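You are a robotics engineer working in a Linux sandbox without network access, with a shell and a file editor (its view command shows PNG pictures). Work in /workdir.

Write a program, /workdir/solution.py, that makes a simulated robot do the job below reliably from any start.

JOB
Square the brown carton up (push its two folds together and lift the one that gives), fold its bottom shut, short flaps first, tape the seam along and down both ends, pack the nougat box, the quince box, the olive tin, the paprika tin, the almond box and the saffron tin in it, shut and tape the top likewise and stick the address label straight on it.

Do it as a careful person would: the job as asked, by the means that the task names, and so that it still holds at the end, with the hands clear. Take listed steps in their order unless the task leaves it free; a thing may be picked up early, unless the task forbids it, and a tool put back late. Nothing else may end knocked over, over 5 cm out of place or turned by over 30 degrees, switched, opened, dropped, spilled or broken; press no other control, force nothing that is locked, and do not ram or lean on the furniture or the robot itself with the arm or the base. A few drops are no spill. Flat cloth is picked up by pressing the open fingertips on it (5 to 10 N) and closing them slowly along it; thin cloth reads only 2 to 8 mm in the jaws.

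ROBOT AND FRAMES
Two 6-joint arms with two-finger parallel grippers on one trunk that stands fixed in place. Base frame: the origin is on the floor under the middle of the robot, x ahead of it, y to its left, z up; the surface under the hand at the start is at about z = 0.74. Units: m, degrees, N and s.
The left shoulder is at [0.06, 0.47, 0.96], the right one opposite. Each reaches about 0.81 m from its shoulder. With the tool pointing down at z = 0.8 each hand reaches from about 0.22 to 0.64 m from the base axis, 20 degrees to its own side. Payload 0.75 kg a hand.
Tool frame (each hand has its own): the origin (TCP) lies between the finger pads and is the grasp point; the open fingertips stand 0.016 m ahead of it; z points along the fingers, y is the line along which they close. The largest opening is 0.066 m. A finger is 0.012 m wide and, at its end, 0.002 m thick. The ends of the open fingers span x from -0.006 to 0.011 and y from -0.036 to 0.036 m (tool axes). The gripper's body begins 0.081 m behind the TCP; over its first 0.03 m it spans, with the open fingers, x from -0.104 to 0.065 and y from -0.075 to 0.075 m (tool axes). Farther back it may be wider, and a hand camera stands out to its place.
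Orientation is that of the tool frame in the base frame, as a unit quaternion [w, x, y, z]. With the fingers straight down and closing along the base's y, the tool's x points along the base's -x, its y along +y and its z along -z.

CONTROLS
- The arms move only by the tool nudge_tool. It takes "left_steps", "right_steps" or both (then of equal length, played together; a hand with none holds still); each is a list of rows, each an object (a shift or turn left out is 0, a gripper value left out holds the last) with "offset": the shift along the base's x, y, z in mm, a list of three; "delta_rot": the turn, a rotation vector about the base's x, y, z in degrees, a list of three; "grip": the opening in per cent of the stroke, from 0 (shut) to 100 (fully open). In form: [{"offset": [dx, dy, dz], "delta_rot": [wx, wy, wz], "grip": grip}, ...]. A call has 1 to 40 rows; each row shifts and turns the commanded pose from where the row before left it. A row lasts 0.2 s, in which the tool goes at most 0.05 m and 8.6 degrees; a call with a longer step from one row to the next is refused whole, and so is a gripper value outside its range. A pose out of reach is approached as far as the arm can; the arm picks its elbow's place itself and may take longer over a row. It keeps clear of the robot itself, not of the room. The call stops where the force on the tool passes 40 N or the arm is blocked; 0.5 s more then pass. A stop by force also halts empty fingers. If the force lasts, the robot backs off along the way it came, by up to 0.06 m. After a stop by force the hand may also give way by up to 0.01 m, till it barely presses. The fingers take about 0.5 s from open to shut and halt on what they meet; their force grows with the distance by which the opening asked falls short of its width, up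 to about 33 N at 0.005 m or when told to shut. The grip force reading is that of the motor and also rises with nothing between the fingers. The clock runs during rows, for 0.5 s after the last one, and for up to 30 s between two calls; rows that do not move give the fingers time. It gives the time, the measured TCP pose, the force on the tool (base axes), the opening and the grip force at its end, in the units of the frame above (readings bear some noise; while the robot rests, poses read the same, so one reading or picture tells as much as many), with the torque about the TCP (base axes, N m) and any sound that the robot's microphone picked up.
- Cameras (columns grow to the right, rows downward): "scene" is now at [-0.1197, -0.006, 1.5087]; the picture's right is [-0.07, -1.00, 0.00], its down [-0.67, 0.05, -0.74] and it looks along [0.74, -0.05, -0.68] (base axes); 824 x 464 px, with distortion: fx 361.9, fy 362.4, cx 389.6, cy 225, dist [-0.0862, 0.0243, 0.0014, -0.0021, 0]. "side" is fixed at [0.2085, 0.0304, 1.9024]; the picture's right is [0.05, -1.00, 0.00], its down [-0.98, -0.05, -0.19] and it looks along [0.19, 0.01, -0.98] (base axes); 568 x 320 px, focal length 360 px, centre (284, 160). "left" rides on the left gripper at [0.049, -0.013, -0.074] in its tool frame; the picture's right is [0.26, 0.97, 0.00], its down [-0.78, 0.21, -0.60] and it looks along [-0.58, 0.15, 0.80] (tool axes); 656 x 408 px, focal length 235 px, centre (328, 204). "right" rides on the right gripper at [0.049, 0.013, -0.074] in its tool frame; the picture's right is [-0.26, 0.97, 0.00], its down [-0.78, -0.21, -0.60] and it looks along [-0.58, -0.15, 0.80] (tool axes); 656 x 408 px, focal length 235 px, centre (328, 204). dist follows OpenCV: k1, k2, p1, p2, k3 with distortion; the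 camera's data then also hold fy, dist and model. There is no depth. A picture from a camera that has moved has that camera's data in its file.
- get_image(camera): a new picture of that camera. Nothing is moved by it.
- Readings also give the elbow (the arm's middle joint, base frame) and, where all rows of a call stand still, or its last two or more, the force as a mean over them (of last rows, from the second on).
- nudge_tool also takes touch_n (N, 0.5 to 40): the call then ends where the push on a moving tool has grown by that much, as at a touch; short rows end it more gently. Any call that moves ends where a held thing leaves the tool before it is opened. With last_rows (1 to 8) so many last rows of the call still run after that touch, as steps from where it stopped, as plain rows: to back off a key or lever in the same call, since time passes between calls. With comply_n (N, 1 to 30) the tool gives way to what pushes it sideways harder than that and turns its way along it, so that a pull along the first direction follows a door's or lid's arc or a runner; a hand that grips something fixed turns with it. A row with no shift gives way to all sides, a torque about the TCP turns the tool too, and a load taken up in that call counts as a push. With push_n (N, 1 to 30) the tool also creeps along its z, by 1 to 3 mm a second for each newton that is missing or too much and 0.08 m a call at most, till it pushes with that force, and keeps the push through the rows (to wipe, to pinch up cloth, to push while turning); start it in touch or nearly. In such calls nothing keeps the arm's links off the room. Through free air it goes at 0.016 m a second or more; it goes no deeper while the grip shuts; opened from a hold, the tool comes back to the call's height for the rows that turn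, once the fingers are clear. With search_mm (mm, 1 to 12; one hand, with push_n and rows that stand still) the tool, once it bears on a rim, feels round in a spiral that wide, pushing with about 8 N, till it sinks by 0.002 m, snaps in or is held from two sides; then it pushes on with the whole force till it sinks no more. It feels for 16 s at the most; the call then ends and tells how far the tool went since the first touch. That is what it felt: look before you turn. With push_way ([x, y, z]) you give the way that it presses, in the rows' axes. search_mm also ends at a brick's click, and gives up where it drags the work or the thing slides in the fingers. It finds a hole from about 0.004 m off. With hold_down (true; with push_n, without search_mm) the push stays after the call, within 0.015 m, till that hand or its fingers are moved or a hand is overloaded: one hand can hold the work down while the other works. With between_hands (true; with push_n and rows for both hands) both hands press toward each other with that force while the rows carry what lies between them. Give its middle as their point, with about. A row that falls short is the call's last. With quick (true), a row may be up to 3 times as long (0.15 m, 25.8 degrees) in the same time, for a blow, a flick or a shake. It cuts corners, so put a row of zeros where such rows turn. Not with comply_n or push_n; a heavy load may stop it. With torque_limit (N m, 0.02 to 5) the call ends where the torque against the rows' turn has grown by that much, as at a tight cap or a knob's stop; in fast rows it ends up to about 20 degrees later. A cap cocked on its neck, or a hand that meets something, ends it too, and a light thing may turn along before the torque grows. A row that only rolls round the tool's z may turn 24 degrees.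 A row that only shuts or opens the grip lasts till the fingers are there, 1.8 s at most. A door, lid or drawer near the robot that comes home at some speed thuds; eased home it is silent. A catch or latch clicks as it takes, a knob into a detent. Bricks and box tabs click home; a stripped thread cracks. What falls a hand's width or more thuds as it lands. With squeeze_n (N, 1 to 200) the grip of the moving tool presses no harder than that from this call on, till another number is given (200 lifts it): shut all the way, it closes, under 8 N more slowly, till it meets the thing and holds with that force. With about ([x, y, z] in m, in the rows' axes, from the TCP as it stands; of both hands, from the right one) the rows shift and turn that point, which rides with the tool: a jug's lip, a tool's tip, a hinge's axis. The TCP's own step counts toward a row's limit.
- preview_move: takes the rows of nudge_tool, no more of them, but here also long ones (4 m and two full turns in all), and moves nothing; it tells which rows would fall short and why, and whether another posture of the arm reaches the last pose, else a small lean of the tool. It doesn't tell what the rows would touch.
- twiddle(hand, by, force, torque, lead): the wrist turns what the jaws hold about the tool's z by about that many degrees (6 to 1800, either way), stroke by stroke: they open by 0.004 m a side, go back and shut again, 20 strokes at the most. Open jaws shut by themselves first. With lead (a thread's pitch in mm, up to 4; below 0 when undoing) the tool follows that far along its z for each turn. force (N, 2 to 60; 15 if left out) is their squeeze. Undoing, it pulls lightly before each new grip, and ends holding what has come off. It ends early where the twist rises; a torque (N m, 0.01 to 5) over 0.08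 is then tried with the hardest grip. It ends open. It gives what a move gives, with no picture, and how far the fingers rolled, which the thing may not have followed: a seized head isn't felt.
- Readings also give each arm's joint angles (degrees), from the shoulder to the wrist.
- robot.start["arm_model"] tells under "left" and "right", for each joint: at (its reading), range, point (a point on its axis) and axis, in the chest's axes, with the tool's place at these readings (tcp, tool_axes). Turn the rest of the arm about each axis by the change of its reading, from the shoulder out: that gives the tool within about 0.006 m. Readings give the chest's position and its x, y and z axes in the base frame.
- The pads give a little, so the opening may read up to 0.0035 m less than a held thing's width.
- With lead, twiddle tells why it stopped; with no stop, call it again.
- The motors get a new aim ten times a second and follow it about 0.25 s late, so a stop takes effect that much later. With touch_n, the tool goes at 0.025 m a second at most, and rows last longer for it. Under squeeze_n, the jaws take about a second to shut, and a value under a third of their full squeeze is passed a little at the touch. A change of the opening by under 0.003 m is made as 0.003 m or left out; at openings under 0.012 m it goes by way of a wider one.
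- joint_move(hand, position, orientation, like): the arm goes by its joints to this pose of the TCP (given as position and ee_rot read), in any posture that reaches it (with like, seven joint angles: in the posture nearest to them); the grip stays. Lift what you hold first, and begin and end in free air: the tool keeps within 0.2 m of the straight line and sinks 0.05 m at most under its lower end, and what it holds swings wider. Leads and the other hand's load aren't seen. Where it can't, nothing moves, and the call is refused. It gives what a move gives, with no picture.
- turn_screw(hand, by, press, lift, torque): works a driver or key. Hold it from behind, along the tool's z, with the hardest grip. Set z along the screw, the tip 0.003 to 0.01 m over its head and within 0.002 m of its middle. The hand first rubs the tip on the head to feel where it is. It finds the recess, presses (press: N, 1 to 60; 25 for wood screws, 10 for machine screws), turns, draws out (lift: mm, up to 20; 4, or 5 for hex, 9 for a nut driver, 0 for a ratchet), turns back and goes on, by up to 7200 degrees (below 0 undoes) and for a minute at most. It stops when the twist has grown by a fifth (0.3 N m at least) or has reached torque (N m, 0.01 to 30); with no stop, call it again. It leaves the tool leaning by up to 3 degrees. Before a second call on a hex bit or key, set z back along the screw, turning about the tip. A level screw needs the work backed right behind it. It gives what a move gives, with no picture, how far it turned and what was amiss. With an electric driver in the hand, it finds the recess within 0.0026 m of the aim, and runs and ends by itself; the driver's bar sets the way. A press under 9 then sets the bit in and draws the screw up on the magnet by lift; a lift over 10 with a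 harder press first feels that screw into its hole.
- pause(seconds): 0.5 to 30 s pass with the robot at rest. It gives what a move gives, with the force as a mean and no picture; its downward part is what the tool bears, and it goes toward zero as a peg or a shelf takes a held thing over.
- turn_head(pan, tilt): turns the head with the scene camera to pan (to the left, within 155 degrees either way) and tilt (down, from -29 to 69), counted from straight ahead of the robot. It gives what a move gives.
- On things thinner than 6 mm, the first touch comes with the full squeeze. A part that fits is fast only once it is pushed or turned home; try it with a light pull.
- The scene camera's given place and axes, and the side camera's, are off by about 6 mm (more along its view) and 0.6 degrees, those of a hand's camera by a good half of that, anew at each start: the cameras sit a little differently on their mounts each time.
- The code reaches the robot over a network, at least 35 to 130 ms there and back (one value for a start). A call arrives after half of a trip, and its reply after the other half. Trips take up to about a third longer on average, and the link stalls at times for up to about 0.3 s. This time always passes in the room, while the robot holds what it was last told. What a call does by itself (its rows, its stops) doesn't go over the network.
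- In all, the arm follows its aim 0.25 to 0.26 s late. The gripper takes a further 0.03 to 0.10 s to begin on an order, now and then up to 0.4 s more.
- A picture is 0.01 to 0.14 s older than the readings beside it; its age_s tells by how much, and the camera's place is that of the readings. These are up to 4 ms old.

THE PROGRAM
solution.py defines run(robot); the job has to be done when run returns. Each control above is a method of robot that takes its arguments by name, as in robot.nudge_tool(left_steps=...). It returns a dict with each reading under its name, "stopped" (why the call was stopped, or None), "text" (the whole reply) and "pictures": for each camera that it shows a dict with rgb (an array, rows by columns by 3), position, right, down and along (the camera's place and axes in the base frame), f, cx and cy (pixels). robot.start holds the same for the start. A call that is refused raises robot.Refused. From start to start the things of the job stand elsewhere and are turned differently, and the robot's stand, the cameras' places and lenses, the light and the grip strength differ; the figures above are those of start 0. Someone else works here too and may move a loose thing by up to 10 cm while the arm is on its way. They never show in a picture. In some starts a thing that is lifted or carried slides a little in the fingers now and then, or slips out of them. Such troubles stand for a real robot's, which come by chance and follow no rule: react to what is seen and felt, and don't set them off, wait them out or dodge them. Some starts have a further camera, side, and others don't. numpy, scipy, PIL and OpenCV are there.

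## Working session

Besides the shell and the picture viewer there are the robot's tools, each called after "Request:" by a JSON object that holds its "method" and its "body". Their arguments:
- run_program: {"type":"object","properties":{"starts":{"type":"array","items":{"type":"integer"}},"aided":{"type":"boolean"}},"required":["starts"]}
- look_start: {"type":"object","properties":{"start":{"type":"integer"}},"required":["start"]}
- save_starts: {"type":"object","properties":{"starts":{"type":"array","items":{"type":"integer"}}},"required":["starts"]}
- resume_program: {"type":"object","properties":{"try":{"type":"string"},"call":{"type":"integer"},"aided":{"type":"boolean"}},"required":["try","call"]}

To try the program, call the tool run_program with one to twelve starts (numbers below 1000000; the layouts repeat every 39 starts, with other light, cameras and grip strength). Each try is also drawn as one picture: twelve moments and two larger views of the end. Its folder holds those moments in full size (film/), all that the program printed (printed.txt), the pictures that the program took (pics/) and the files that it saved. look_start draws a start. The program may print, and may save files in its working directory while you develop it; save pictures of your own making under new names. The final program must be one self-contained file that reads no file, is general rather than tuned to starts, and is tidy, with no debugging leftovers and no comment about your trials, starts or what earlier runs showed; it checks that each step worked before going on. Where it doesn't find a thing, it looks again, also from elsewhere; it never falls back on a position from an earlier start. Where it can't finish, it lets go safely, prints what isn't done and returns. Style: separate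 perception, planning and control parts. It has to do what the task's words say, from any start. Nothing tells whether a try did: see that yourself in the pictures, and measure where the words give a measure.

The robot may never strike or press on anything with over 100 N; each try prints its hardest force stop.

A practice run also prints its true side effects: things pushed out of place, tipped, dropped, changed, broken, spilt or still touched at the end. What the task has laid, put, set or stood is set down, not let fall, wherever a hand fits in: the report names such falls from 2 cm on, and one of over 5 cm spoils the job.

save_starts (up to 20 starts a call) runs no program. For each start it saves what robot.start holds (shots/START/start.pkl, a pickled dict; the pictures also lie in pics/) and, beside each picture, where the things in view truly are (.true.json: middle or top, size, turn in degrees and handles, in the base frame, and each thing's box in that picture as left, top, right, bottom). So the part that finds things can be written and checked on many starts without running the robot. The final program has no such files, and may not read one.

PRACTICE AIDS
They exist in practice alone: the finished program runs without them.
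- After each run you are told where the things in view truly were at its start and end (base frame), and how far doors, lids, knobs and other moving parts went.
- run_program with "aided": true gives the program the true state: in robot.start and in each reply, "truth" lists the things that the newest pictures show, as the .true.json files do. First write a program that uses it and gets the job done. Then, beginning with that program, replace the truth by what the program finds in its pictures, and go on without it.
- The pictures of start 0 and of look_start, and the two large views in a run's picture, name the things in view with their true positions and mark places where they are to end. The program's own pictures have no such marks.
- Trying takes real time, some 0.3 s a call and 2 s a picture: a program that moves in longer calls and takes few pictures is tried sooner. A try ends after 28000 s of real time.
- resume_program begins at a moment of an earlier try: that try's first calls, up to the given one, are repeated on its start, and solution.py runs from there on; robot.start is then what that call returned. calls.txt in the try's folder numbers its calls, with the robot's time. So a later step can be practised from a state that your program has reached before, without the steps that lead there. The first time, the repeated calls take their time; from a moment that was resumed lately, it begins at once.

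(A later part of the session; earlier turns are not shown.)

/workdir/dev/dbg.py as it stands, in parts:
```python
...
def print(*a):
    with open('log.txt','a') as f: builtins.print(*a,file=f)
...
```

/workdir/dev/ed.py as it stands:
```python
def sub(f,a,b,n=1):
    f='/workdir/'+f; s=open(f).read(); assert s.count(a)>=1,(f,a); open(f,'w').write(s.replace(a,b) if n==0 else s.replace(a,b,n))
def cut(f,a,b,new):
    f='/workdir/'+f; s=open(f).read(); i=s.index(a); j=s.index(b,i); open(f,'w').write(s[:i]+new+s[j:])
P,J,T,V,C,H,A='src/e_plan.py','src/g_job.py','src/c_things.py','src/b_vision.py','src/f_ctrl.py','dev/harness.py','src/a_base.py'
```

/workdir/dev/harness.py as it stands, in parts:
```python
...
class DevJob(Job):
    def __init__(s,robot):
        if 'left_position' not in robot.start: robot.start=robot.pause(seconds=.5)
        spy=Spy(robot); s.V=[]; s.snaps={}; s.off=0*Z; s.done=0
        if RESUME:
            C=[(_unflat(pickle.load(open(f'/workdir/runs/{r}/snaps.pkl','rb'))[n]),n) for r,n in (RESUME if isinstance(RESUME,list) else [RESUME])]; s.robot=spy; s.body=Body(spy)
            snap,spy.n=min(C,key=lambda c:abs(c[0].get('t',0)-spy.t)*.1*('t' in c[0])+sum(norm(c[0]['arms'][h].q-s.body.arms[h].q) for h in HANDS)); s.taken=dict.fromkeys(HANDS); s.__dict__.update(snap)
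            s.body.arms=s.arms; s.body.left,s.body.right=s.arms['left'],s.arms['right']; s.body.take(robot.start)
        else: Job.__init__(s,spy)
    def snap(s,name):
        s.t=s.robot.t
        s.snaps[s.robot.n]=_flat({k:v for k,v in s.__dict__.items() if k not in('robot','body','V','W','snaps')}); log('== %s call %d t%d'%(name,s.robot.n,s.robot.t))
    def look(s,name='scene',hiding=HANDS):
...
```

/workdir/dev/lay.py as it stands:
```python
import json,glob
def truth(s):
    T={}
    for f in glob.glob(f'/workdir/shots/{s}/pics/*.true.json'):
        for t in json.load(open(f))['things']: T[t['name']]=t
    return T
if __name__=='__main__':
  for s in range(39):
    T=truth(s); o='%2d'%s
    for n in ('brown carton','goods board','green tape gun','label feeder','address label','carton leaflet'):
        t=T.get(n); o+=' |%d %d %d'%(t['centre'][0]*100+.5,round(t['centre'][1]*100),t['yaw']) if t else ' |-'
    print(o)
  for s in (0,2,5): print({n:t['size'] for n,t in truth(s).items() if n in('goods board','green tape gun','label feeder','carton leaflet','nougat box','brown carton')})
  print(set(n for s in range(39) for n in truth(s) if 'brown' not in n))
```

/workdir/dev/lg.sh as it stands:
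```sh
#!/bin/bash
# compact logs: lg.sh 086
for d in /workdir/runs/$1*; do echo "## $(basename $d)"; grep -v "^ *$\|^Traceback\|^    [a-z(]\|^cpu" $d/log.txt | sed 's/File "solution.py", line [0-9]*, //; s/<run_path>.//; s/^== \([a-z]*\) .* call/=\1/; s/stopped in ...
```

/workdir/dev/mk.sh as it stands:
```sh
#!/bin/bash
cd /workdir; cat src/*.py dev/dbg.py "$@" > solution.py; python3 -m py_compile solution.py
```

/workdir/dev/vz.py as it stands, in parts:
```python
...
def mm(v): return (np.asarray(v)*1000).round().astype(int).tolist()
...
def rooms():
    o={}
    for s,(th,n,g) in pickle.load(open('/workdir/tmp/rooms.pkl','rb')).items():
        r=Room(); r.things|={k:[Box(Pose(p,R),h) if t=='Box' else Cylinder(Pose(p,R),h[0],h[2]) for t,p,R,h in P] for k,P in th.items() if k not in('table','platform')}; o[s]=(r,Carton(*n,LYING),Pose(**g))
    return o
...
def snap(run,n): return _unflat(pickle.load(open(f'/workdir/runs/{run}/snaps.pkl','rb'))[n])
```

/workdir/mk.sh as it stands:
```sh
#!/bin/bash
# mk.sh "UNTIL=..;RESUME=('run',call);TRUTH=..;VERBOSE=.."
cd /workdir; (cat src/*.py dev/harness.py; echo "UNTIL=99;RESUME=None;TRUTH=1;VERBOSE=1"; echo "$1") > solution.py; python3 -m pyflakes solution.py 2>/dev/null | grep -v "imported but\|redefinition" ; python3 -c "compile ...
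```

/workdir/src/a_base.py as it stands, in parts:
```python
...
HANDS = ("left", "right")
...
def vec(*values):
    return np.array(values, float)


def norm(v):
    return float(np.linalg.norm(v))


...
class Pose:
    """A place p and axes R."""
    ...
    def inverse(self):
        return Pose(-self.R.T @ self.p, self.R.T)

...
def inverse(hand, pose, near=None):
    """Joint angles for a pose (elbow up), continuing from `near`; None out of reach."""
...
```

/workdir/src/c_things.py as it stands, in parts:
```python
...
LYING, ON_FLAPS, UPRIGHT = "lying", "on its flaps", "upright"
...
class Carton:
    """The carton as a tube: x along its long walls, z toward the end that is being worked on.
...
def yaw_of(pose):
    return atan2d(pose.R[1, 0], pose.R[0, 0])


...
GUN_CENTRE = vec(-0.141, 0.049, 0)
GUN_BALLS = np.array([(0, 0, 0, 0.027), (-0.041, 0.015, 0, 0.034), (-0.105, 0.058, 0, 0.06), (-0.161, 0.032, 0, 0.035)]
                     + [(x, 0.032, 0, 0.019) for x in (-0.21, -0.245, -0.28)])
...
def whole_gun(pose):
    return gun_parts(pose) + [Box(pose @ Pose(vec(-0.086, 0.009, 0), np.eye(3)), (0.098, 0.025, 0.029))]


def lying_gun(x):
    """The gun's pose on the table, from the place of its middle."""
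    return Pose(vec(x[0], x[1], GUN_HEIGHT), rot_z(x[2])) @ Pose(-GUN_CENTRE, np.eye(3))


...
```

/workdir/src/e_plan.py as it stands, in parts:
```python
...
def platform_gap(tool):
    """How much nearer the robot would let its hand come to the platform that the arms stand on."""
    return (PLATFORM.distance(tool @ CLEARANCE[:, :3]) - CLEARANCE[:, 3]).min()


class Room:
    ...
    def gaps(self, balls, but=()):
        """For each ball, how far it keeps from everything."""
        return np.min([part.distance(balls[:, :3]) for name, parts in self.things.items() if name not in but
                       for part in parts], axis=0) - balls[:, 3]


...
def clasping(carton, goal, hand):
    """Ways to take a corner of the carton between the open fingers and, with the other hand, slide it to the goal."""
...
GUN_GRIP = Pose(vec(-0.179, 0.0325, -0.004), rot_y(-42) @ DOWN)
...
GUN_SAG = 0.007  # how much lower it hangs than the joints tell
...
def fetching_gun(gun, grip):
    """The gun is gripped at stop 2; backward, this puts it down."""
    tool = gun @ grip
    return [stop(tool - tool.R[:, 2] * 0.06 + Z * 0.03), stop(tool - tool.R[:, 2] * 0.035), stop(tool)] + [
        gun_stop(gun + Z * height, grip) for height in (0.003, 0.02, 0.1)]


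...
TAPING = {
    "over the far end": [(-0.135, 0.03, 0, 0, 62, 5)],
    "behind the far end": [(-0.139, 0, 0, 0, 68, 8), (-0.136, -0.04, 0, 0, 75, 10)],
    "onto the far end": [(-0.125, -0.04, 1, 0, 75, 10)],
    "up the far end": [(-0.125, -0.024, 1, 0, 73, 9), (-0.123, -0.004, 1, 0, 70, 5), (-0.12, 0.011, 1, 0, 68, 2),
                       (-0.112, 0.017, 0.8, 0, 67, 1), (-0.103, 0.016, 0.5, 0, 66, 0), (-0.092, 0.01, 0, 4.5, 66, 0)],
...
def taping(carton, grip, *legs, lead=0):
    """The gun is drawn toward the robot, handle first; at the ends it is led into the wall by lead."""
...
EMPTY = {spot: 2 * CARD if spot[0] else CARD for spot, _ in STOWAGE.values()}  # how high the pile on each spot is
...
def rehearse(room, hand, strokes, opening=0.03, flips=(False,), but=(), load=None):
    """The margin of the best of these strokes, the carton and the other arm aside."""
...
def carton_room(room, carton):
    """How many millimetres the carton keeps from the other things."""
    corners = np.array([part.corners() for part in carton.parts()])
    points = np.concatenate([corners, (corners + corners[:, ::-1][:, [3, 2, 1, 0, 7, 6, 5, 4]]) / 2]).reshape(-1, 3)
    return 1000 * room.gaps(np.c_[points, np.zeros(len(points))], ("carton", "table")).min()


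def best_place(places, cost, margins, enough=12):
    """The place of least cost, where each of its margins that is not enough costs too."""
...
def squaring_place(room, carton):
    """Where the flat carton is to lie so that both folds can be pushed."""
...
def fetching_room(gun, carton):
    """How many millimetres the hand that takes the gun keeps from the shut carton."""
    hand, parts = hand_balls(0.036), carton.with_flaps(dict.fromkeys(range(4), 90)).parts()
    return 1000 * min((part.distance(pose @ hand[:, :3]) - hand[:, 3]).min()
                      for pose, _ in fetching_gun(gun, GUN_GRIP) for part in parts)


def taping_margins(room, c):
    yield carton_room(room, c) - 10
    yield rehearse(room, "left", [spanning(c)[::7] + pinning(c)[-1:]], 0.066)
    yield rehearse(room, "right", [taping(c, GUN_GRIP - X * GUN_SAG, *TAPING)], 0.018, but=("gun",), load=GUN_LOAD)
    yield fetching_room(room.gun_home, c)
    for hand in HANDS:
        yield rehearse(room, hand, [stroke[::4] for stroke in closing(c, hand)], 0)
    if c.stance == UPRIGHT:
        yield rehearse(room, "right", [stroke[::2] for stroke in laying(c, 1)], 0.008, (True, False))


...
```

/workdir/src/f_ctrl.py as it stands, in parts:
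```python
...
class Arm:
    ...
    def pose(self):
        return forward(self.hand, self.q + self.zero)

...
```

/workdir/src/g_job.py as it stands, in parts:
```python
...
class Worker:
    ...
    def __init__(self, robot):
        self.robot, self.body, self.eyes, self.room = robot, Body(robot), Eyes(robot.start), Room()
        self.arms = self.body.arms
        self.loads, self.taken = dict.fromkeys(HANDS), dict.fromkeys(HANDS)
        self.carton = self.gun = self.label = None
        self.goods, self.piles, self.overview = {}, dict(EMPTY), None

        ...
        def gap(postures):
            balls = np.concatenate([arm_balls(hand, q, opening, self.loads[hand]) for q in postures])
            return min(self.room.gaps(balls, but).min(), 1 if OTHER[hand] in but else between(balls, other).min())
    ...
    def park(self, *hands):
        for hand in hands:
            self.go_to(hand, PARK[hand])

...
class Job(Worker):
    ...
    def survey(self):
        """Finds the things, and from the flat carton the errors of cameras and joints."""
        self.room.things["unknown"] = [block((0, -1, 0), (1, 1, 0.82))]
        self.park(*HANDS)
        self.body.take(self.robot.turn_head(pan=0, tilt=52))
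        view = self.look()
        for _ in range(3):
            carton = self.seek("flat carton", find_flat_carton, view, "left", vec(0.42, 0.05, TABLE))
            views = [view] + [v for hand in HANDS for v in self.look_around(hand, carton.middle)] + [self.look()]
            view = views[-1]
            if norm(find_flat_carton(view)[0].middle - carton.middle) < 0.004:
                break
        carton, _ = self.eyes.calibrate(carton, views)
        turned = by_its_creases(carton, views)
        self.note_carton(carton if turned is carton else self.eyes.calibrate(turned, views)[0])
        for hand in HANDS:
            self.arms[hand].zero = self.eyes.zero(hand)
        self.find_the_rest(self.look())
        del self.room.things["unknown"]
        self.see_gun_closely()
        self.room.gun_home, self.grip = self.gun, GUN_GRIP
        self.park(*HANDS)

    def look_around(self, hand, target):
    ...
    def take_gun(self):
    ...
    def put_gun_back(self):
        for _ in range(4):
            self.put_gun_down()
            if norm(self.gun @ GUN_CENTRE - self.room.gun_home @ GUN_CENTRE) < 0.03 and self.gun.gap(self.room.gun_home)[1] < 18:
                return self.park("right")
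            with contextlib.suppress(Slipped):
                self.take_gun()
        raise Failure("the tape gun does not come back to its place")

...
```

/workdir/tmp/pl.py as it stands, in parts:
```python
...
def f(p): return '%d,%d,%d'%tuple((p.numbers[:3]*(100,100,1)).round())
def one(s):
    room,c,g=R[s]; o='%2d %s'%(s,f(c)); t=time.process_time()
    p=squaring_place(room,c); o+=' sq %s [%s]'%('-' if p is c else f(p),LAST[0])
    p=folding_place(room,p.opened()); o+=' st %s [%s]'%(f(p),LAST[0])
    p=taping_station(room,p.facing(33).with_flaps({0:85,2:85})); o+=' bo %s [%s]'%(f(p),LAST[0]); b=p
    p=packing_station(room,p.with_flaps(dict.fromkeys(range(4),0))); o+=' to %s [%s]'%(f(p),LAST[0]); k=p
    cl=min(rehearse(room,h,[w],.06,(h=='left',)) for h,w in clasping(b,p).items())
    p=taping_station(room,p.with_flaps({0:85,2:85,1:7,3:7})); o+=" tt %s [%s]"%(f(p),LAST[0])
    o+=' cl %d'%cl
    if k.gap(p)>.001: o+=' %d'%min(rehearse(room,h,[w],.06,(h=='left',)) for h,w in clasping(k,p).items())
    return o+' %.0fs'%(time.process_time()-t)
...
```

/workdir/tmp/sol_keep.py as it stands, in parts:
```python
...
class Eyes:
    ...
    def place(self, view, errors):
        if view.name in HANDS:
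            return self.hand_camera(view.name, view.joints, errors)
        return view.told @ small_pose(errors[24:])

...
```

```bash
cd /workdir && export PYTHONPATH=dev:tmp:$PYTHONPATH OMP_NUM_THREADS=1 && cat > tmp/e3.py <<'E'
from ed import *
sub(H,"s.taken=dict.fromkeys(HANDS); s.__dict__.update(snap)","s.taken=dict.fromkeys(HANDS); s.piles=dict(EMPTY); s.__dict__.update(snap); s.room.gun_home=snap.get('gun_home') or s.room.gun_home")
sub(H,"if k not in('robot','body','V','W','snaps')","if k not in('robot','body','V','W','snaps','overview')")
sub('dev/vz.py',"o[s]=(r,Carton(*n,LYING),Pose(**g))","r.gun_home=Pose(**g); o[s]=(r,Carton(*n,LYING),Pose(**g))")
sub('tmp/pl.py',"cl=min(rehearse(room,h,[w],.06,(h=='left',)) for h,w in clasping(b,p).items())","cl=min(rehearse(room,h,clasping(b,p,h),.048,(False,True)) for h in HANDS)")
sub('tmp/pl.py',"min(rehearse(room,h,[w],.06,(h=='left',)) for h,w in clasping(k,p).items())","min(rehearse(room,h,clasping(k,p,h),.048,(False,True)) for h in HANDS)")
sub('tmp/pl.py',"o='%2d %s'%(s,f(c))","o='%2d g%s%d'%(s,mm((g@GUN_CENTRE)[:2]),yaw_of(g))")
sub('tmp/pl.py',"o+=' sq %s [%s]'%('-' if p is c else f(p),LAST[0])","pass")
sub('tmp/pl.py',"o+=' st %s [%s]'%(f(p),LAST[0])","pass")
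E
python3 tmp/e3.py; ./mk.sh "UNTIL=10;RESUME=None;TRUTH=0;VERBOSE=0"; time python3 tmp/pl.py
```

```text
 0 g[449, -262]-4 bo 36,-5,33 [] to 40,0,33 [] tt 38,-3,28 [] cl 32 25 3s
 1 g[458, -302]5 bo 36,-6,33 [] to 38,-2,33 [] tt 38,-3,28 [] cl 32 17 2s
 2 g[366, -299]-12 bo 36,-6,33 [] to 37,-5,33 [0:-3 10:5] tt 37,-5,33 [] cl 32 8s
 3 g[370, -315]11 bo 36,-6,33 [] to 37,-3,28 [] tt 37,-3,28 [] cl 31 2s
 4 g[461, -355]-3 bo 36,-6,33 [] to 36,-5,28 [] tt 36,-5,28 [] cl 29 2s
 5 g[399, -317]-4 bo 36,-6,33 [] to 37,-3,28 [] tt 37,-3,28 [] cl 31 2s
 6 g[501, -337]2 bo 36,-6,33 [] to 37,-3,28 [] tt 37,-3,28 [] cl 31 2s
 7 g[482, -319]8 bo 36,-6,33 [] to 37,-3,28 [] tt 37,-3,28 [] cl 31 2s
 8 g[515, -387]3 bo 36,-6,33 [] to 37,-3,28 [] tt 37,-3,28 [] cl 31 3s
 9 g[503, -257]-1 bo 36,-6,33 [] to 36,-5,28 [] tt 36,-5,28 [] cl 29 2s
10 g[449, -313]5 bo 36,-6,33 [] to 37,-3,28 [] tt 37,-3,28 [] cl 31 2s
11 g[462, -260]1 bo 36,-6,33 [] to 40,1,33 [] tt 36,-2,33 [] cl 32 16 4s
12 g[442, -312]7 bo 36,-6,33 [] to 38,-2,33 [] tt 38,-3,28 [] cl 32 17 2s
13 g[491, -373]0 bo 36,-6,33 [] to 37,-3,28 [] tt 37,-3,28 [] cl 31 2s
14 g[391, -344]35 bo 36,-6,33 [] to 37,-3,28 [] tt 37,-3,28 [] cl 31 2s
15 g[432, -161]2 bo 37,0,22 [2:-7 3:-6] to 45,4,28 [1:1] tt 36,1,28 [2:0] cl 25 21 10s
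16 g[417, -218]0 bo 37,-3,28 [2:2] to 42,0,33 [] tt 38,-3,28 [] cl 31 25 5s
17 g[405, -265]0 bo 36,-6,33 [] to 38,-2,33 [] tt 38,-3,28 [] cl 32 25 2s
18 g[543, -304]7 bo 36,-6,33 [] to 37,-3,28 [] tt 37,-3,28 [] cl 31 2s
19 g[497, -256]0 bo 36,-6,33 [] to 36,-5,28 [] tt 36,-5,28 [] cl 29 2s
20 g[442, -287]-2 bo 36,-6,33 [] to 38,-2,33 [] tt 38,-3,28 [] cl 32 17 2s
21 g[479, -304]0 bo 36,-6,33 [] to 37,-3,28 [] tt 37,-3,28 [] cl 31 2s
22 g[425, -274]0 bo 36,-6,33 [] to 38,-2,33 [] tt 38,-3,28 [] cl 32 15 2s
23 g[426, -251]0 bo 36,-5,33 [] to 40,0,33 [] tt 38,-3,28 [] cl 32 17 3s
24 g[507, -322]6 bo 36,-6,33 [] to 37,-3,28 [] tt 37,-3,28 [] cl 31 2s
25 g[440, -262]6 bo 36,-6,33 [] to 40,0,33 [] tt 38,-3,28 [] cl 32 16 4s
26 g[439, -339]-4 bo 36,-6,33 [] to 37,-3,28 [] tt 37,-3,28 [] cl 31 2s
27 g[465, -318]14 bo 36,-6,33 [] to 37,-3,28 [] tt 37,-3,28 [] cl 31 2s
28 g[451, -319]8 bo 36,-6,33 [] to 37,-3,28 [] tt 37,-3,28 [] cl 31 2s
29 g[429, -264]-2 bo 36,-6,33 [] to 40,-2,33 [] tt 38,-3,28 [] cl 32 25 2s
30 g[487, -303]3 bo 36,-6,33 [] to 37,-3,28 [] tt 37,-3,28 [] cl 31 2s
31 g[452, -286]0 bo 36,-6,33 [] to 38,-2,33 [] tt 38,-3,28 [] cl 32 17 2s
32 g[449, -332]-2 bo 36,-6,33 [] to 37,-3,28 [] tt 37,-3,28 [] cl 31 2s
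33 g[404, -329]9 bo 36,-6,33 [] to 38,-3,33 [] tt 38,-3,28 [] cl 32 17 2s
34 g[478, -259]1 bo 36,-6,33 [] to 40,1,33 [] tt 36,-2,33 [] cl 32 18 4s
35 g[422, -151]-12 bo 37,0,22 [2:-7 3:-25] to 42,6,33 [1:3] tt 36,3,28 [2:-6 3:-8] cl 25 22 11s
36 g[445, -366]13 bo 36,-8,39 [] to 36,-5,28 [] tt 36,-5,28 [] cl 29 3s
37 g[459, -261]2 bo 36,-6,33 [] to 40,1,33 [] tt 36,-2,33 [] cl 32 16 4s
38 g[448, -281]0 bo 36,-6,33 [] to 40,-2,33 [] tt 38,-3,28 [] cl 32 17 2s
real	1m0.230s
user	1m54.580s
sys	0m0.134s
```

```bash
cd /workdir && export PYTHONPATH=dev:tmp:$PYTHONPATH OMP_NUM_THREADS=1 && cat > tmp/k7.py <<'E'
from vz import *
R=rooms()
for s in (15,16,35):
    room,c,g=R[s]; f=room.things['feeder'][0]; print(s,'gun',mm(g@GUN_CENTRE),yaw_of(g),'feeder',mm(f.pose.p),yaw_of(f.pose))
    for dx,dy,a in ((0,0,0),(0,-.03,0),(0,0,20),(0,-.03,10),(0,-.03,20),(-.02,-.025,20),(.02,-.025,20)):
        g2=lying_gun((g@GUN_CENTRE)*(1,1,0)+(dx,dy,yaw_of(g)+a)); room.gun_home=g2; room.things['gun']=whole_gun(g2)
        balls=np.c_[g2@GUN_BALLS[:,:3],GUN_BALLS[:,3]]
        c=Carton(.37,-.03,28,90,ON_FLAPS,(85,0,85,0))
        print('  ',dx,dy,a,'gap %d'%(1000*room.gaps(balls,('gun','table','carton')).min()),'reach %d'%rehearse(room,'right',[fetching_gun(g2,GUN_GRIP)],.036,(False,True),('gun','table')),'fetch %d %d'%(fetching_room(g2,c),fetching_room(g2,Carton(*c.numbers,UPRIGHT))),'room %d'%carton_room(room,c))
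E
python3 tmp/k7.py
```

```text
15 gun [432, -161, 769] 2.5244014431774286 feeder [452, -326, 816] -22.0
   0 0 0 gap 56 reach 21 fetch -28 -27 room 30
   0 -0.03 0 gap 26 reach 20 fetch -10 -9 room 52
   0 0 20 gap 57 reach 5 fetch -4 -4 room 18
   0 -0.03 10 gap 32 reach 12 fetch 6 6 room 46
   0 -0.03 20 gap 32 reach 2 fetch 24 24 room 39
   -0.02 -0.025 20 gap 44 reach 5 fetch 20 20 room 24
   0.02 -0.025 20 gap 26 reach 1 fetch 27 27 room 49
16 gun [417, -218, 769] 0.5944912420624084 feeder [395, -370, 816] -32.0
   0 0 0 gap 45 reach 21 fetch 9 9 room 69
   0 -0.03 0 gap 16 reach 18 fetch 39 39 room 72
   0 0 20 gap 38 reach 3 fetch 48 48 room 56
   0 -0.03 10 gap 12 reach 4 fetch 58 58 room 72
   0 -0.03 20 gap 8 reach -9 fetch 77 77 room 72
   -0.02 -0.025 20 gap 22 reach 3 fetch 76 76 room 72
   0.02 -0.025 20 gap 12 reach -18 fetch 73 73 room 72
35 gun [422, -151, 769] -12.881434749444233 feeder [431, -337, 816] -33.0
   0 0 0 gap 61 reach 33 fetch -28 -27 room 9
   0 -0.03 0 gap 35 reach 31 fetch -22 -27 room 22
   0 0 20 gap 70 reach 20 fetch -19 -27 room 13
   0 -0.03 10 gap 47 reach 24 fetch -27 -27 room 41
   0 -0.03 20 gap 53 reach 19 fetch -16 -15 room 35
   -0.02 -0.025 20 gap 59 reach 20 fetch -11 -11 room 20
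   0.02 -0.025 20 gap 55 reach 17 fetch -18 -11 room 44
```

```bash
cd /workdir && export PYTHONPATH=dev:tmp:$PYTHONPATH OMP_NUM_THREADS=1 && cat > tmp/k8.py <<'E'
from vz import *
R=rooms(); room,c,g=R[35]
g2=lying_gun((g@GUN_CENTRE)*(1,1,0)+(0,-.033,yaw_of(g)+20))
for st in (ON_FLAPS,UPRIGHT):
  for yaw in (15,22,28):
    for x in (.355,.37):
      o='%s %d %.3f'%(st[:2],yaw,x)
      for y in (-.015,0,.015,.03):
        c=Carton(x,y,yaw,90,st,(85,0,85,0)); S=taping(c,GUN_GRIP-X*GUN_SAG,*TAPING); q=None; Q=[]
        for p,_ in S: q=inverse('right',p,q); Q.append(q)
        if any(q is None for q in Q): o+=' | none'; continue
        o+=' | j%d w%d e%d p%d f%d/%d'%(min(map(joint_margin,Q)),min(abs(q[4]) for q in Q),min(q[2] for q in Q),1000*min(platform_gap(p) for p,_ in S),fetching_room(g,c),fetching_room(g2,c))
      print(o)
E
python3 tmp/k8.py
```

```text
on 15 0.355 | j-76 w10 e53 p105 f-22/23 | j-76 w10 e48 p105 f-25/38 | j-76 w11 e42 p105 f-20/52 | j-75 w11 e35 p105 f-9/67
on 15 0.370 | j-113 w9 e48 p105 f-23/20 | j-116 w9 e42 p105 f-24/35 | j-119 w9 e34 p105 f-22/50 | j-122 w9 e23 p105 f-12/65
on 22 0.355 | j-113 w1 e44 p105 f-27/11 | j-141 w1 e37 p105 f-27/26 | j-94 w0 e27 p105 f-27/41 | none
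on 22 0.370 | j-103 w2 e36 p105 f-24/10 | j21 w2 e26 p105 f-24/25 | none | none
on 28 0.355 | j11 w6 e33 p105 f-28/5 | j8 w5 e20 p105 f-26/19 | none | none
on 28 0.370 | j14 w11 e16 p105 f-27/1 | none | none | none
up 15 0.355 | j30 w2 e65 p36 f-27/26 | j32 w3 e60 p36 f-20/41 | j29 w3 e56 p36 f-6/55 | j26 w4 e50 p36 f7/70
up 15 0.370 | j13 w3 e60 p36 f-27/22 | j27 w3 e55 p36 f-24/37 | j26 w3 e50 p36 f-10/51 | j23 w3 e44 p36 f4/66
up 22 0.355 | j-29 w9 e57 p36 f-27/16 | j-30 w9 e52 p36 f-25/30 | j-30 w8 e46 p36 f-13/44 | j-31 w8 e39 p36 f0/58
up 22 0.370 | j-20 w12 e51 p36 f-27/10 | j-21 w11 e46 p36 f-27/25 | j-22 w10 e39 p36 f-19/39 | j-23 w9 e30 p36 f-5/54
up 28 0.355 | j3 w17 e49 p36 f-27/6 | j1 w16 e43 p36 f-27/19 | j0 w16 e36 p36 f-20/34 | j-1 w15 e24 p36 f-7/48
up 28 0.370 | j10 w19 e42 p36 f-27/1 | j8 w19 e35 p36 f-27/16 | j6 w18 e23 p36 f-25/31 | none
```

```bash
cd /workdir && export PYTHONPATH=dev:tmp:$PYTHONPATH OMP_NUM_THREADS=1 && cat > tmp/e3.py <<'E'
from ed import *
sub(P,'''def taping_margins(room, c):''','''def gun_gap(gun, other):
    """How far two places of the gun are apart, as a share of what still counts as the same place."""
    return max(norm(gun @ GUN_CENTRE - other @ GUN_CENTRE) / 0.05, gun.gap(other)[1] / 30)


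def gun_place(room, gun):
    """Where the gun is to lie: a little aside, if it could not be taken from beside the standing carton."""
    def margins(g):
        yield fetching_room(g, Carton(0.36, -0.04, 30, 90, ON_FLAPS)) + 4
        yield 1000 * room.gaps(np.c_[g @ GUN_BALLS[:, :3], GUN_BALLS[:, 3]], ("gun", "table")).min() - 5
        yield rehearse(room, "right", [fetching_gun(g, GUN_GRIP)], 0.036, (False, True), ("gun", "table")) + 4

    here = vec(*(gun @ GUN_CENTRE)[:2], yaw_of(gun))
    places = [lying_gun(here + (0, -aside, turn)) for aside in (0.015, 0.025, 0.033) for turn in (0, 7, 14, 20)]
    return best_place([gun] + places, lambda g: 0 if g is gun else 5 + gun_gap(g, gun), margins)


def taping_margins(room, c):''')
sub(J,'''        self.room.gun_home, self.grip = self.gun, GUN_GRIP
        self.park(*HANDS)
''','''        self.gun_found, self.room.gun_home = self.gun, gun_place(self.room, self.gun)
        if self.room.gun_home is not self.gun:
            with contextlib.suppress(Slipped):
                self.take_gun()
            self.put_gun_back()
        self.park(*HANDS)
''')
sub(J,"        self.carton = self.gun = self.label = None\n","        self.carton = self.gun = self.gun_found = self.label = None\n        self.grip = GUN_GRIP\n")
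sub(J,"if norm(self.gun @ GUN_CENTRE - self.room.gun_home @ GUN_CENTRE) < 0.03 and self.gun.gap(self.room.gun_home)[1] < 18:","if gun_gap(self.gun, self.room.gun_home) < 0.4 and gun_gap(self.gun, self.gun_found) < 0.88:")
sub(H,"or s.room.gun_home","or s.room.gun_home; s.gun_found=snap.get('gun_found') or s.room.gun_home")
sub('tmp/pl.py',"    p=squaring_place(room,c)","    h=gun_place(room,g); o+=' -' if h is g else ' %s%d[%s]'%(mm((h@GUN_CENTRE)[:2]),yaw_of(h),LAST[0]); room.gun_home=h; room.things['gun']=whole_gun(h)\n    p=squaring_place(room,c)")
E
python3 tmp/e3.py; ./mk.sh "UNTIL=10;RESUME=None;TRUTH=0;VERBOSE=0"; python3 tmp/pl.py 0 2 9 15 16 19 23 35 36
```

```text
 0 g[449, -262]-4 [449, -277]9[] bo 36,-6,33 [] to 38,0,33 [] tt 36,-2,33 [] cl 32 18 3s
 2 g[366, -299]-12 - bo 36,-6,33 [] to 37,-5,33 [0:-3 10:5] tt 37,-5,33 [] cl 32 8s
 9 g[503, -257]-1 - bo 36,-6,33 [] to 36,-5,28 [] tt 36,-5,28 [] cl 29 2s
15 g[432, -161]2 [432, -194]16[] bo 37,-3,28 [2:2] to 42,4,33 [1:5] tt 36,-2,33 [] cl 31 26 8s
16 g[417, -218]0 [417, -233]7[] bo 36,-5,33 [] to 42,0,33 [] tt 38,-3,28 [] cl 32 25 4s
19 g[497, -256]0 [497, -281]0[] bo 36,-6,33 [] to 37,-3,28 [] tt 37,-3,28 [] cl 31 2s
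23 g[426, -251]0 - bo 36,-5,33 [] to 40,0,33 [] tt 38,-3,28 [] cl 32 17 3s
35 g[422, -151]-12 [422, -184]-5[0:-17] bo 37,0,22 [2:-7 3:-3] to 42,0,39 [1:3] tt 36,1,28 [2:0] cl 25 21 9s
36 g[445, -366]13 [445, -381]27[] bo 36,-8,39 [] to 36,-5,28 [] tt 36,-5,28 [] cl 29 2s
```

```bash
cd /workdir && export PYTHONPATH=dev:tmp:$PYTHONPATH OMP_NUM_THREADS=1 && cat > tmp/e3.py <<'E'
from ed import *
sub(P,'''        yield fetching_room(g, Carton(0.36, -0.04, 30, 90, ON_FLAPS)) + 4
''','''        yield fetching_room(g, Carton(0.355, -0.015, 28, 90, ON_FLAPS))
        yield max(fetching_room(g, Carton(0.365, -0.04, 30, 90, ON_FLAPS)) + 2, 2)
''')
E
python3 tmp/e3.py; ./mk.sh "UNTIL=10;RESUME=None;TRUTH=0;VERBOSE=0"; python3 tmp/pl.py 0 15 16 19 23 35 36 11
```

```text
 0 g[449, -262]-4 [449, -277]9[] bo 36,-6,33 [] to 38,0,33 [] tt 36,-2,33 [] cl 32 18 3s
15 g[432, -161]2 [432, -186]22[] bo 36,-5,33 [3:3] to 42,4,33 [1:5] tt 36,-2,33 [] cl 32 26 8s
16 g[417, -218]0 [417, -233]7[] bo 36,-5,33 [] to 42,0,33 [] tt 38,-3,28 [] cl 32 25 4s
19 g[497, -256]0 [497, -281]0[] bo 36,-6,33 [] to 37,-3,28 [] tt 37,-3,28 [] cl 31 2s
23 g[426, -251]0 - bo 36,-5,33 [] to 40,0,33 [] tt 38,-3,28 [] cl 32 17 3s
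35 g[422, -151]-12 [422, -184]7[0:5 1:2] bo 36,-2,28 [2:-3 3:5] to 42,0,39 [1:2] tt 37,0,28 [2:5] cl 29 18 8s
36 g[445, -366]13 [445, -381]27[] bo 36,-8,39 [] to 36,-5,28 [] tt 36,-5,28 [] cl 29 2s
11 g[462, -260]1 - bo 36,-6,33 [] to 42,0,33 [] tt 38,-3,28 [] cl 32 16 4s
```

```bash
cd /workdir && export PYTHONPATH=dev:tmp:$PYTHONPATH OMP_NUM_THREADS=1 && cat > tmp/e3.py <<'E'
from ed import *
sub(P,'''        yield 1000 * room.gaps(np.c_[g @ GUN_BALLS[:, :3], GUN_BALLS[:, 3]], ("gun", "table")).min() - 5
        yield rehearse(room, "right", [fetching_gun(g, GUN_GRIP)], 0.036, (False, True), ("gun", "table")) + 4
''','''        if g is not gun:
            yield 1000 * room.gaps(np.c_[g @ GUN_BALLS[:, :3], GUN_BALLS[:, 3]], ("gun", "table")).min() - 5
            yield rehearse(room, "right", [fetching_gun(g, GUN_GRIP)], 0.036, (False, True), ("gun", "table")) + 4
''')
E
python3 tmp/e3.py; ./mk.sh "UNTIL=10;RESUME=None;TRUTH=0;VERBOSE=0"; cat > tmp/k9.py <<'E'
from vz import *
for s,(room,c,g) in rooms().items():
    h=gun_place(room,g); r=rehearse(room, "right", [fetching_gun(g, GUN_GRIP)], 0.036, (False, True), ("gun", "table","carton"))
    if h is not g or r<10: print(s,mm(g@GUN_CENTRE),round(yaw_of(g)),'->',h is not g and (mm(h@GUN_CENTRE),round(yaw_of(h))),'fetch margin %d'%r)
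E
python3 tmp/k9.py
```

```text
1 [458, -302, 769] 5 -> False fetch margin 6
3 [370, -315, 769] 12 -> False fetch margin 6
4 [461, -355, 769] -4 -> False fetch margin 9
6 [501, -337, 769] 2 -> False fetch margin 3
7 [482, -319, 769] 9 -> False fetch margin 0
8 [515, -387, 769] 3 -> False fetch margin -3
10 [449, -313, 769] 6 -> False fetch margin 5
12 [442, -312, 769] 8 -> False fetch margin 4
13 [491, -373, 769] -1 -> False fetch margin 2
15 [432, -161, 769] 3 -> ([432, -186, 769], 23) fetch margin 21
16 [417, -218, 769] 1 -> ([417, -233, 769], 8) fetch margin 21
18 [543, -304, 769] 8 -> False fetch margin 0
24 [507, -322, 769] 6 -> False fetch margin 0
27 [465, -318, 769] 14 -> False fetch margin -2
28 [451, -319, 769] 8 -> False fetch margin 2
30 [487, -303, 769] 3 -> False fetch margin 6
33 [404, -329, 769] 10 -> False fetch margin 4
35 [422, -151, 769] -13 -> ([422, -184, 769], 7) fetch margin 33
36 [445, -366, 769] 14 -> False fetch margin -2
```

```bash
cd /workdir && export PYTHONPATH=dev:tmp:$PYTHONPATH OMP_NUM_THREADS=1 && cat tmp/c1.py; cat tmp/cr2.py; dev/lg.sh 096 170 | grep "VISION" | grep -v "tin 4[0-9] \|box 4[0-9] "
```

```text
from vz import *
ims=[];N=[]
for a in sys.argv[1:]:
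    r,n=a.split(':'); v=[v for v in views(r if '_' in r else '090_start'+r) if v['n']==int(n)][0]; w=mkview(v); A,K=v.get('args',((),{})); A=dict(zip(('flaps','radius'),A))|K
    c,b=find_carton(v['carton'],w,A.get('radius',.02),A.get('flaps')); t=true_carton(v['T'],c,v['off']); print(a,'exp',cs(v['carton']),'est',cs(c),'%.2f'%b,'true',t and cs(t))
    p=w.project(c.top); ims.append(draw(w,[c.parts()],np.r_[p-(90,90),p+(90,90)],size=(400,400))); N.append(a)
montage(ims,min(3,len(ims)),names=N)
from cr import *
import vz, multiprocessing as mp
C=[c for c in cases() if c['by']!='<lambda>' and not(c['t'].corner<75) and not (c['r'][:3]=='090' and c['r'][-2:] in('78','88','89') and c['n']>95)]
def one(i):
    c=C[i]; w=mkview(c['v']); e=c['e']; t=c['t']
    if t.stance!=LYING and not c['flaps']: e=e.with_flaps({s:t.flaps[s] for s in range(4) if t.seen[s]})
    if len(sys.argv)>1: g=np.random.default_rng(i); e=e.moved(t.numbers+np.r_[heading(g.uniform(0,360))[:2]*.03,g.uniform(-10,10),g.uniform(-5,5)]); c['radius']=.04
    k,b=find_carton(e,w,c['radius'],c['flaps'])
    df=np.abs(k.flaps-t.flaps)*(t.seen if t.stance!=LYING else 0)
    return (*((k.middle-t.middle)[:2]*1000),k.yaw-t.yaw,k.corner-t.corner,df.max(),b)
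if __name__=='__main__':
    t0=time.time(); R=np.array(mp.Pool(2).map(one,range(len(C)))); print(len(C),'%.0fs'%(time.time()-t0),'rms',np.sqrt((R[:,:5]**2).mean(0)),'backing pct',np.percentile(R[:,5],[1,5,25,50])*100)
    for c,r in zip(C,R):
        if norm(r[:2])>5 or abs(r[2])>3 or abs(r[3])>3.5 or r[4]>10: print(c['r'],c['n'],c['by'],c['t'].stance[:2],r[:5],'%.2f'%r[5])
  lying 75 ly [424, -92] y-106 c2.0  ODD !!VISION ly [427, -53] y-81 c93.6 
  olive tin 326 !!VISION [8, 1, 0] 7 tilt 0
  address label 42 !!VISION [-8, 2, 1] 0 tilt 0
  shut_long_flaps 145 on [327, 25] y42 c87.2 [89, 67, 90, -1] !!VISION on [341, 9] y22 c92.7 [90, 90, 90, 90]
  shut_long_flaps 149 on [328, 32] y42 c87.9 [88, 42, 90, 90] !!VISION on [328, 31] y42 c88.5 [89, 42, 88, 1]
  shut_long_flaps 127 on [310, 10] y40 c87.2 [90, 90, 112, 2] !!VISION on [322, -5] y17 c90.4 [90, 90, 90, 90]
  fold_short_flaps 381 up [366, -27] y28 c92.9 [84, -71, 82, -73] !!VISION up [368, -25] y28 c92.9 [85, -70, 67, -75]
  raise_long_flaps 406 up [379, -51] y39 c92.8 [85, 7, 82, 8] !!VISION up [379, -52] y39 c93.2 [86, -21, 80, 10]
  shut_long_flaps 465 up [389, -160] y52 c92.8 [89, -18, 88, 21] !!VISION up [418, -180] y53 c94.4 [90, 91, 90, 90]
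  shut_long_flaps 469 up [390, -162] y53 c92.8 [90, -18, 82, 21] !!VISION up [391, -162] y53 c92.8 [90, -4, 90, 22]
  line_up 474 up [390, -163] y53 c92.8 [89, -18, 90, 21] !!VISION up [392, -162] y53 c92.8 [90, -5, 89, 23]
  line_up 487 up [346, -129] y35 c92.8 [88, -18, 82, 21] !!VISION up [349, -129] y35 c92.3 [90, -3, 88, 24]
  line_up 500 up [335, -170] y46 c92.8 [88, -32, 82, 21] !!VISION up [337, -171] y48 c92.3 [89, -2, 88, 23]
  line_up 503 up [335, -170] y46 c92.8 [88, -32, 82, 21] !!VISION up [337, -172] y46 c94.2 [89, -1, 87, 24]
  bring_to 511 up [342, -170] y43 c92.8 [90, -18, 82, 21] !!VISION up [345, -171] y42 c92.6 [89, -2, 88, 24]
  line_up 514 up [342, -170] y43 c92.8 [88, -18, 82, 21] !!VISION up [346, -172] y43 c92.9 [89, -1, 87, 24]
  quince box 293 !!VISION [13, 7, -10] -2 tilt 90
  address label 42 !!VISION [-9, 0, 1] -3 tilt 0
  line_up 249 on [356, 28] y-8 c88.4 [90, 90, 90, 90] !!VISION up [357, 26] y-9 c92.0 [-1, 0, -1, -3]
  line_up 269 on [364, 14] y-8 c88.4 [90, 90, 90, 90] !!VISION up [362, 12] y-10 c90.3 [-1, -2, 0, -75]
  line_up 279 on [381, -13] y-7 c88.4 [90, 90, 90, 90] !!VISION up [379, -16] y-10 c89.6 [-1, -1, 0, -75]
  line_up 281 on [381, -13] y-7 c88.4 [90, 90, 90, 90] !!VISION up [379, -16] y-10 c89.0 [-1, -1, -1, -75]
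  line_up 290 on [385, -13] y-9 c88.4 [90, 90, 90, 90] !!VISION up [384, -15] y-11 c89.1 [0, -1, -1, -75]
```

```bash
cd /workdir && export PYTHONPATH=dev:tmp:$PYTHONPATH OMP_NUM_THREADS=1 && python3 tmp/c1.py 096_start96:381 096_start96:406 096_start96:469
```

```text
096_start96:381 exp up [368, -26] y28 c92.8 [84, -71, 82, -75] est up [368, -25] y28 c92.9 [85, -70, 67, -75] 0.96 true up [366, -27] y28 c92.9 [85, -70, 67, -73]
096_start96:406 exp up [365, -27] y28 c92.9 [85, 7, 80, 7] est up [379, -52] y39 c93.2 [86, -21, 80, 10] 0.89 true up [379, -51] y39 c92.8 [86, -21, 82, 8]
096_start96:469 exp up [418, -180] y53 c94.4 [90, 20, 90, 90] est up [391, -162] y53 c92.8 [90, -4, 90, 22] 0.74 true up [390, -162] y53 c92.8 [90, -18, 82, 21]
```

View /workdir/tmp/a.png

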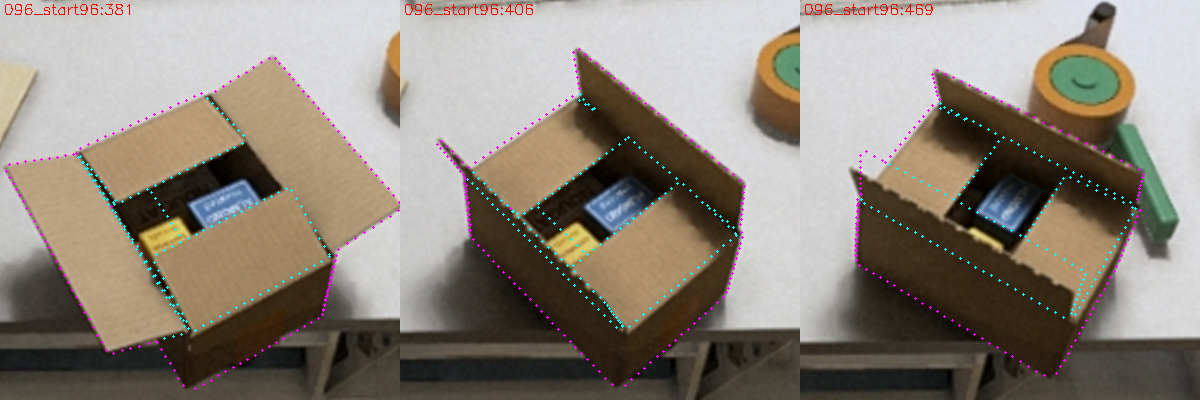

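Request:
{"method": "run_program", "body": {"starts": [102,103,104,105,106,107,108,109,110,111,112,113], "aided": true}}

```text
start 102: the program ran to its end; ended at 550 s after 252 calls; force stops 0; side effects: none; picture: runs/101_start102/film.png
truly, at the start (base frame, m): brown carton middle [0.459, 0.018, 0.742], turned -105.0 degrees; nougat box middle [0.472, 0.354, 0.762], turned 107.0 degrees; brown carton inside top [0.419, 0.029, 0.813], turned -105.0 degrees; quince box middle [0.564, 0.328, 0.767], turned 107.0 degrees; olive tin middle [0.533, 0.428, 0.765], turned 107.0 degrees; paprika tin middle [0.643, 0.342, 0.77], turned 107.0 degrees; almond box middle [0.61, 0.451, 0.768], turned 107.0 degrees; saffron tin middle [0.688, 0.415, 0.762], turned 107.0 degrees; address label middle [0.52, -0.506, 0.815], turned -77.0 degrees; brown carton back bottom flap middle [0.342, -0.095, 0.751], turned to 0.0 degrees (shut 90.0, open 0.0); brown carton front bottom flap middle [0.379, 0.04, 0.742], turned to 0.0 degrees (shut 90.0, open 0.0); brown carton left bottom flap middle [0.392, 0.072, 0.748], turned to 0.0 degrees (shut 90.0, open 0.0); brown carton back wall middle [0.423, -0.117, 0.751], turned to 178.0 degrees (shut 90.0, open 0.0); brown carton left wall middle [0.469, 0.051, 0.748], turned to 2.0 degrees (shut 90.0, open 0.0); brown carton back top flap middle [0.503, -0.14, 0.751], turned to 0.0 degrees (shut 90.0, open 0.0); brown carton front top flap middle [0.54, -0.005, 0.742], turned to 0.0 degrees (shut 90.0, open 0.0)
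truly, at the end (base frame, m): brown carton middle [0.333, 0.033, 0.79], turned 27.0 degrees; nougat box middle [0.503, 0.326, 0.762], turned 110.0 degrees; brown carton inside top [0.365, -0.031, 0.748], turned 27.0 degrees; quince box middle [0.564, 0.328, 0.767], turned 107.0 degrees; olive tin middle [0.533, 0.428, 0.765], turned 107.0 degrees; paprika tin middle [0.643, 0.342, 0.77], turned 107.0 degrees; almond box middle [0.61, 0.451, 0.768], turned 107.0 degrees; saffron tin middle [0.688, 0.415, 0.762], turned 107.0 degrees; address label middle [0.52, -0.506, 0.815], turned -77.0 degrees; label feeder middle [0.557, -0.497, 0.777], turned -77.0 degrees; green tape gun middle [0.514, -0.321, 0.769], turned 5.0 degrees; goods board middle [0.568, 0.384, 0.745], turned 107.0 degrees; brown carton back top flap middle [0.419, -0.122, 0.849], turned to -71.9 degrees (shut 90.0, open 0.0); brown carton left top flap middle [0.273, -0.078, 0.87], turned to -0.0 degrees (shut 90.0, open 0.0)
truly, parts that move: brown carton back bottom flap turns from 90 (shut) to 0 (open) degrees: 0 at the start, -10 to 90.3 on the way, 90.2 at the end; brown carton front bottom flap turns from 90 (shut) to 0 (open) degrees: 0 at the start, 0 to 90.3 on the way, 90.3 at the end; brown carton left bottom flap turns from 90 (shut) to 0 (open) degrees: 0 at the start, 0 to 141.8 on the way, 89.9 at the end; brown carton back wall turns from 90 (shut) to 0 (open) degrees: 178 at the start, 45 to 178 on the way, 92.8 at the end; brown carton left wall turns from 90 (shut) to 0 (open) degrees: 2 at the start, 2 to 135 on the way, 87.2 at the end; brown carton back top flap turns from 90 (shut) to 0 (open) degrees: 0 at the start, -123.1 to 1.5 on the way, -71.9 at the end; brown carton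 front top flap turns from 90 (shut) to 0 (open) degrees: 0 at the start, -122.4 to 2 on the way, -71.6 at the end; brown carton left top flap turns from 90 (shut) to 0 (open) degrees: 0 at the start, 0 to 0 on the way, -0 at the end

start 103: the program ran to its end; ended at 593 s after 281 calls; force stops 0; side effects: none; picture: runs/101_start103/film.png
truly, at the start (base frame, m): brown carton middle [0.436, 0.08, 0.742], turned -72.0 degrees; nougat box middle [0.423, 0.276, 0.762], turned 177.0 degrees; brown carton inside top [0.396, 0.067, 0.813], turned -72.0 degrees; quince box middle [0.479, 0.353, 0.767], turned 177.0 degrees; olive tin middle [0.376, 0.359, 0.765], turned 177.0 degrees; paprika tin middle [0.494, 0.432, 0.77], turned 177.0 degrees; almond box middle [0.38, 0.439, 0.768], turned 177.0 degrees; saffron tin middle [0.441, 0.499, 0.762], turned 177.0 degrees; address label middle [0.406, -0.44, 0.815], turned -113.0 degrees; brown carton back bottom flap middle [0.399, -0.079, 0.751], turned to 0.0 degrees (shut 90.0, open 0.0); brown carton front bottom flap middle [0.356, 0.055, 0.742], turned to 0.0 degrees (shut 90.0, open 0.0); goods board middle [0.429, 0.376, 0.745], turned 177.0 degrees; brown carton left bottom flap middle [0.349, 0.089, 0.748], turned to 0.0 degrees (shut 90.0, open 0.0); brown carton back wall middle [0.479, -0.053, 0.751], turned to 178.0 degrees (shut 90.0, open 0.0); brown carton left wall middle [0.426, 0.113, 0.748], turned to 2.0 degrees (shut 90.0, open 0.0); brown carton back top flap middle [0.558, -0.028, 0.751], turned to 0.0 degrees (shut 90.0, open 0.0)
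truly, at the end (base frame, m): brown carton middle [0.339, 0.091, 0.79], turned 33.0 degrees; nougat box middle [0.429, 0.058, 0.759], turned 122.0 degrees; brown carton inside top [0.378, 0.031, 0.748], turned 33.0 degrees; quince box middle [0.479, 0.353, 0.767], turned 177.0 degrees; olive tin middle [0.376, 0.359, 0.765], turned 177.0 degrees; paprika tin middle [0.494, 0.432, 0.77], turned 177.0 degrees; almond box middle [0.38, 0.439, 0.768], turned 177.0 degrees; saffron tin middle [0.441, 0.499, 0.762], turned 177.0 degrees; address label middle [0.406, -0.44, 0.815], turned -113.0 degrees; label feeder middle [0.441, -0.454, 0.777], turned -113.0 degrees; goods board middle [0.429, 0.376, 0.745], turned 177.0 degrees; green tape gun middle [0.448, -0.244, 0.769], turned 6.0 degrees; brown carton front top flap middle [0.32, 0.119, 0.85], turned to -70.6 degrees (shut 90.0, open 0.0); brown carton right top flap middle [0.468, 0.089, 0.87], turned to 0.0 degrees (shut 90.0, open 0.0)
truly, parts that move: brown carton back bottom flap turns from 90 (shut) to 0 (open) degrees: 0 at the start, -9.1 to 90.4 on the way, 90.3 at the end; brown carton front bottom flap turns from 90 (shut) to 0 (open) degrees: 0 at the start, -1.6 to 90.4 on the way, 90.3 at the end; brown carton left bottom flap turns from 90 (shut) to 0 (open) degrees: 0 at the start, 0 to 140.7 on the way, 89.9 at the end; brown carton back wall turns from 90 (shut) to 0 (open) degrees: 178 at the start, 45 to 178 on the way, 90.4 at the end; brown carton left wall turns from 90 (shut) to 0 (open) degrees: 2 at the start, 2 to 135 on the way, 89.6 at the end; brown carton back top flap turns from 90 (shut) to 0 (open) degrees: 0 at the start, -128.9 to 1.3 on the way, -74.7 at the end; brown carton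 front top flap turns from 90 (shut) to 0 (open) degrees: 0 at the start, -121 to 1.4 on the way, -70.6 at the end; brown carton left top flap turns from 90 (shut) to 0 (open) degrees: 0 at the start, 0 to 0 on the way, -0 at the end

start 104: the program ran to its end; ended at 934 s after 483 calls; force stops 0; side effects: none; picture: runs/101_start104/film.png
truly, at the start (base frame, m): brown carton middle [0.415, -0.015, 0.742], turned -118.0 degrees; nougat box middle [0.374, 0.409, 0.762], turned 22.0 degrees; brown carton inside top [0.377, 0.005, 0.813], turned -118.0 degrees; quince box middle [0.355, 0.315, 0.767], turned 22.0 degrees; olive tin middle [0.452, 0.353, 0.765], turned 22.0 degrees; paprika tin middle [0.375, 0.237, 0.77], turned 22.0 degrees; almond box middle [0.481, 0.279, 0.768], turned 22.0 degrees; saffron tin middle [0.452, 0.198, 0.762], turned 22.0 degrees; address label middle [0.451, -0.516, 0.815], turned -111.0 degrees; brown carton back wall middle [0.349, -0.138, 0.751], turned to 178.0 degrees (shut 90.0, open 0.0); brown carton back bottom flap middle [0.275, -0.098, 0.751], turned to 0.0 degrees (shut 90.0, open 0.0); goods board middle [0.411, 0.316, 0.745], turned 22.0 degrees; brown carton back top flap middle [0.423, -0.177, 0.751], turned to 0.0 degrees (shut 90.0, open 0.0); brown carton front bottom flap middle [0.341, 0.025, 0.742], turned to 0.0 degrees (shut 90.0, open 0.0); brown carton left wall middle [0.431, 0.016, 0.748], turned to 2.0 degrees (shut 90.0, open 0.0); brown carton left bottom flap middle [0.361, 0.054, 0.748], turned to 0.0 degrees (shut 90.0, open 0.0)
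truly, at the end (base frame, m): brown carton middle [0.339, 0.04, 0.79], turned 29.0 degrees; nougat box middle [0.428, 0.003, 0.759], turned 118.0 degrees; brown carton inside top [0.374, -0.023, 0.748], turned 29.0 degrees; quince box middle [0.396, -0.047, 0.762], turned 108.0 degrees; olive tin middle [0.31, -0.033, 0.762], turned 120.0 degrees; paprika tin middle [0.355, 0.011, 0.763], turned 119.0 degrees; almond box middle [0.383, -0.047, 0.796], turned 119.0 degrees; saffron tin middle [0.355, 0.01, 0.795], turned 118.0 degrees; address label middle [0.396, -0.055, 0.84], turned -62.0 degrees; label feeder middle [0.486, -0.53, 0.777], turned -111.0 degrees; green tape gun middle [0.441, -0.348, 0.769], turned -6.0 degrees; goods board middle [0.411, 0.316, 0.745], turned 22.0 degrees
truly, parts that move: brown carton back wall turns from 90 (shut) to 0 (open) degrees: 178 at the start, 45 to 178 on the way, 90.1 at the end; brown carton back bottom flap turns from 90 (shut) to 0 (open) degrees: 0 at the start, -9.4 to 90.4 on the way, 90 at the end; brown carton back top flap turns from 90 (shut) to 0 (open) degrees: 0 at the start, -122.2 to 90.8 on the way, 90.7 at the end; brown carton front bottom flap turns from 90 (shut) to 0 (open) degrees: 0 at the start, -1.2 to 90.4 on the way, 90 at the end; brown carton left wall turns from 90 (shut) to 0 (open) degrees: 2 at the start, 2 to 135 on the way, 89.9 at the end; brown carton left bottom flap turns from 90 (shut) to 0 (open) degrees: 0 at the start, 0 to 137.5 on the way, 89.7 at the end; brown carton front top flap turns from 90 (shut) to 0 (open) degrees: 0 at the start, -125.8 to 90.8 on the way, 90.7 at the end; brown carton left top flap turns from 90 (shut) to 0 (open) degrees: 0 at the start,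 -1.4 to 139.4 on the way, 94.6 at the end

start 105: the program ran to its end; ended at 323 s after 149 calls; force stops 0; side effects: none; picture: runs/101_start105/film.png
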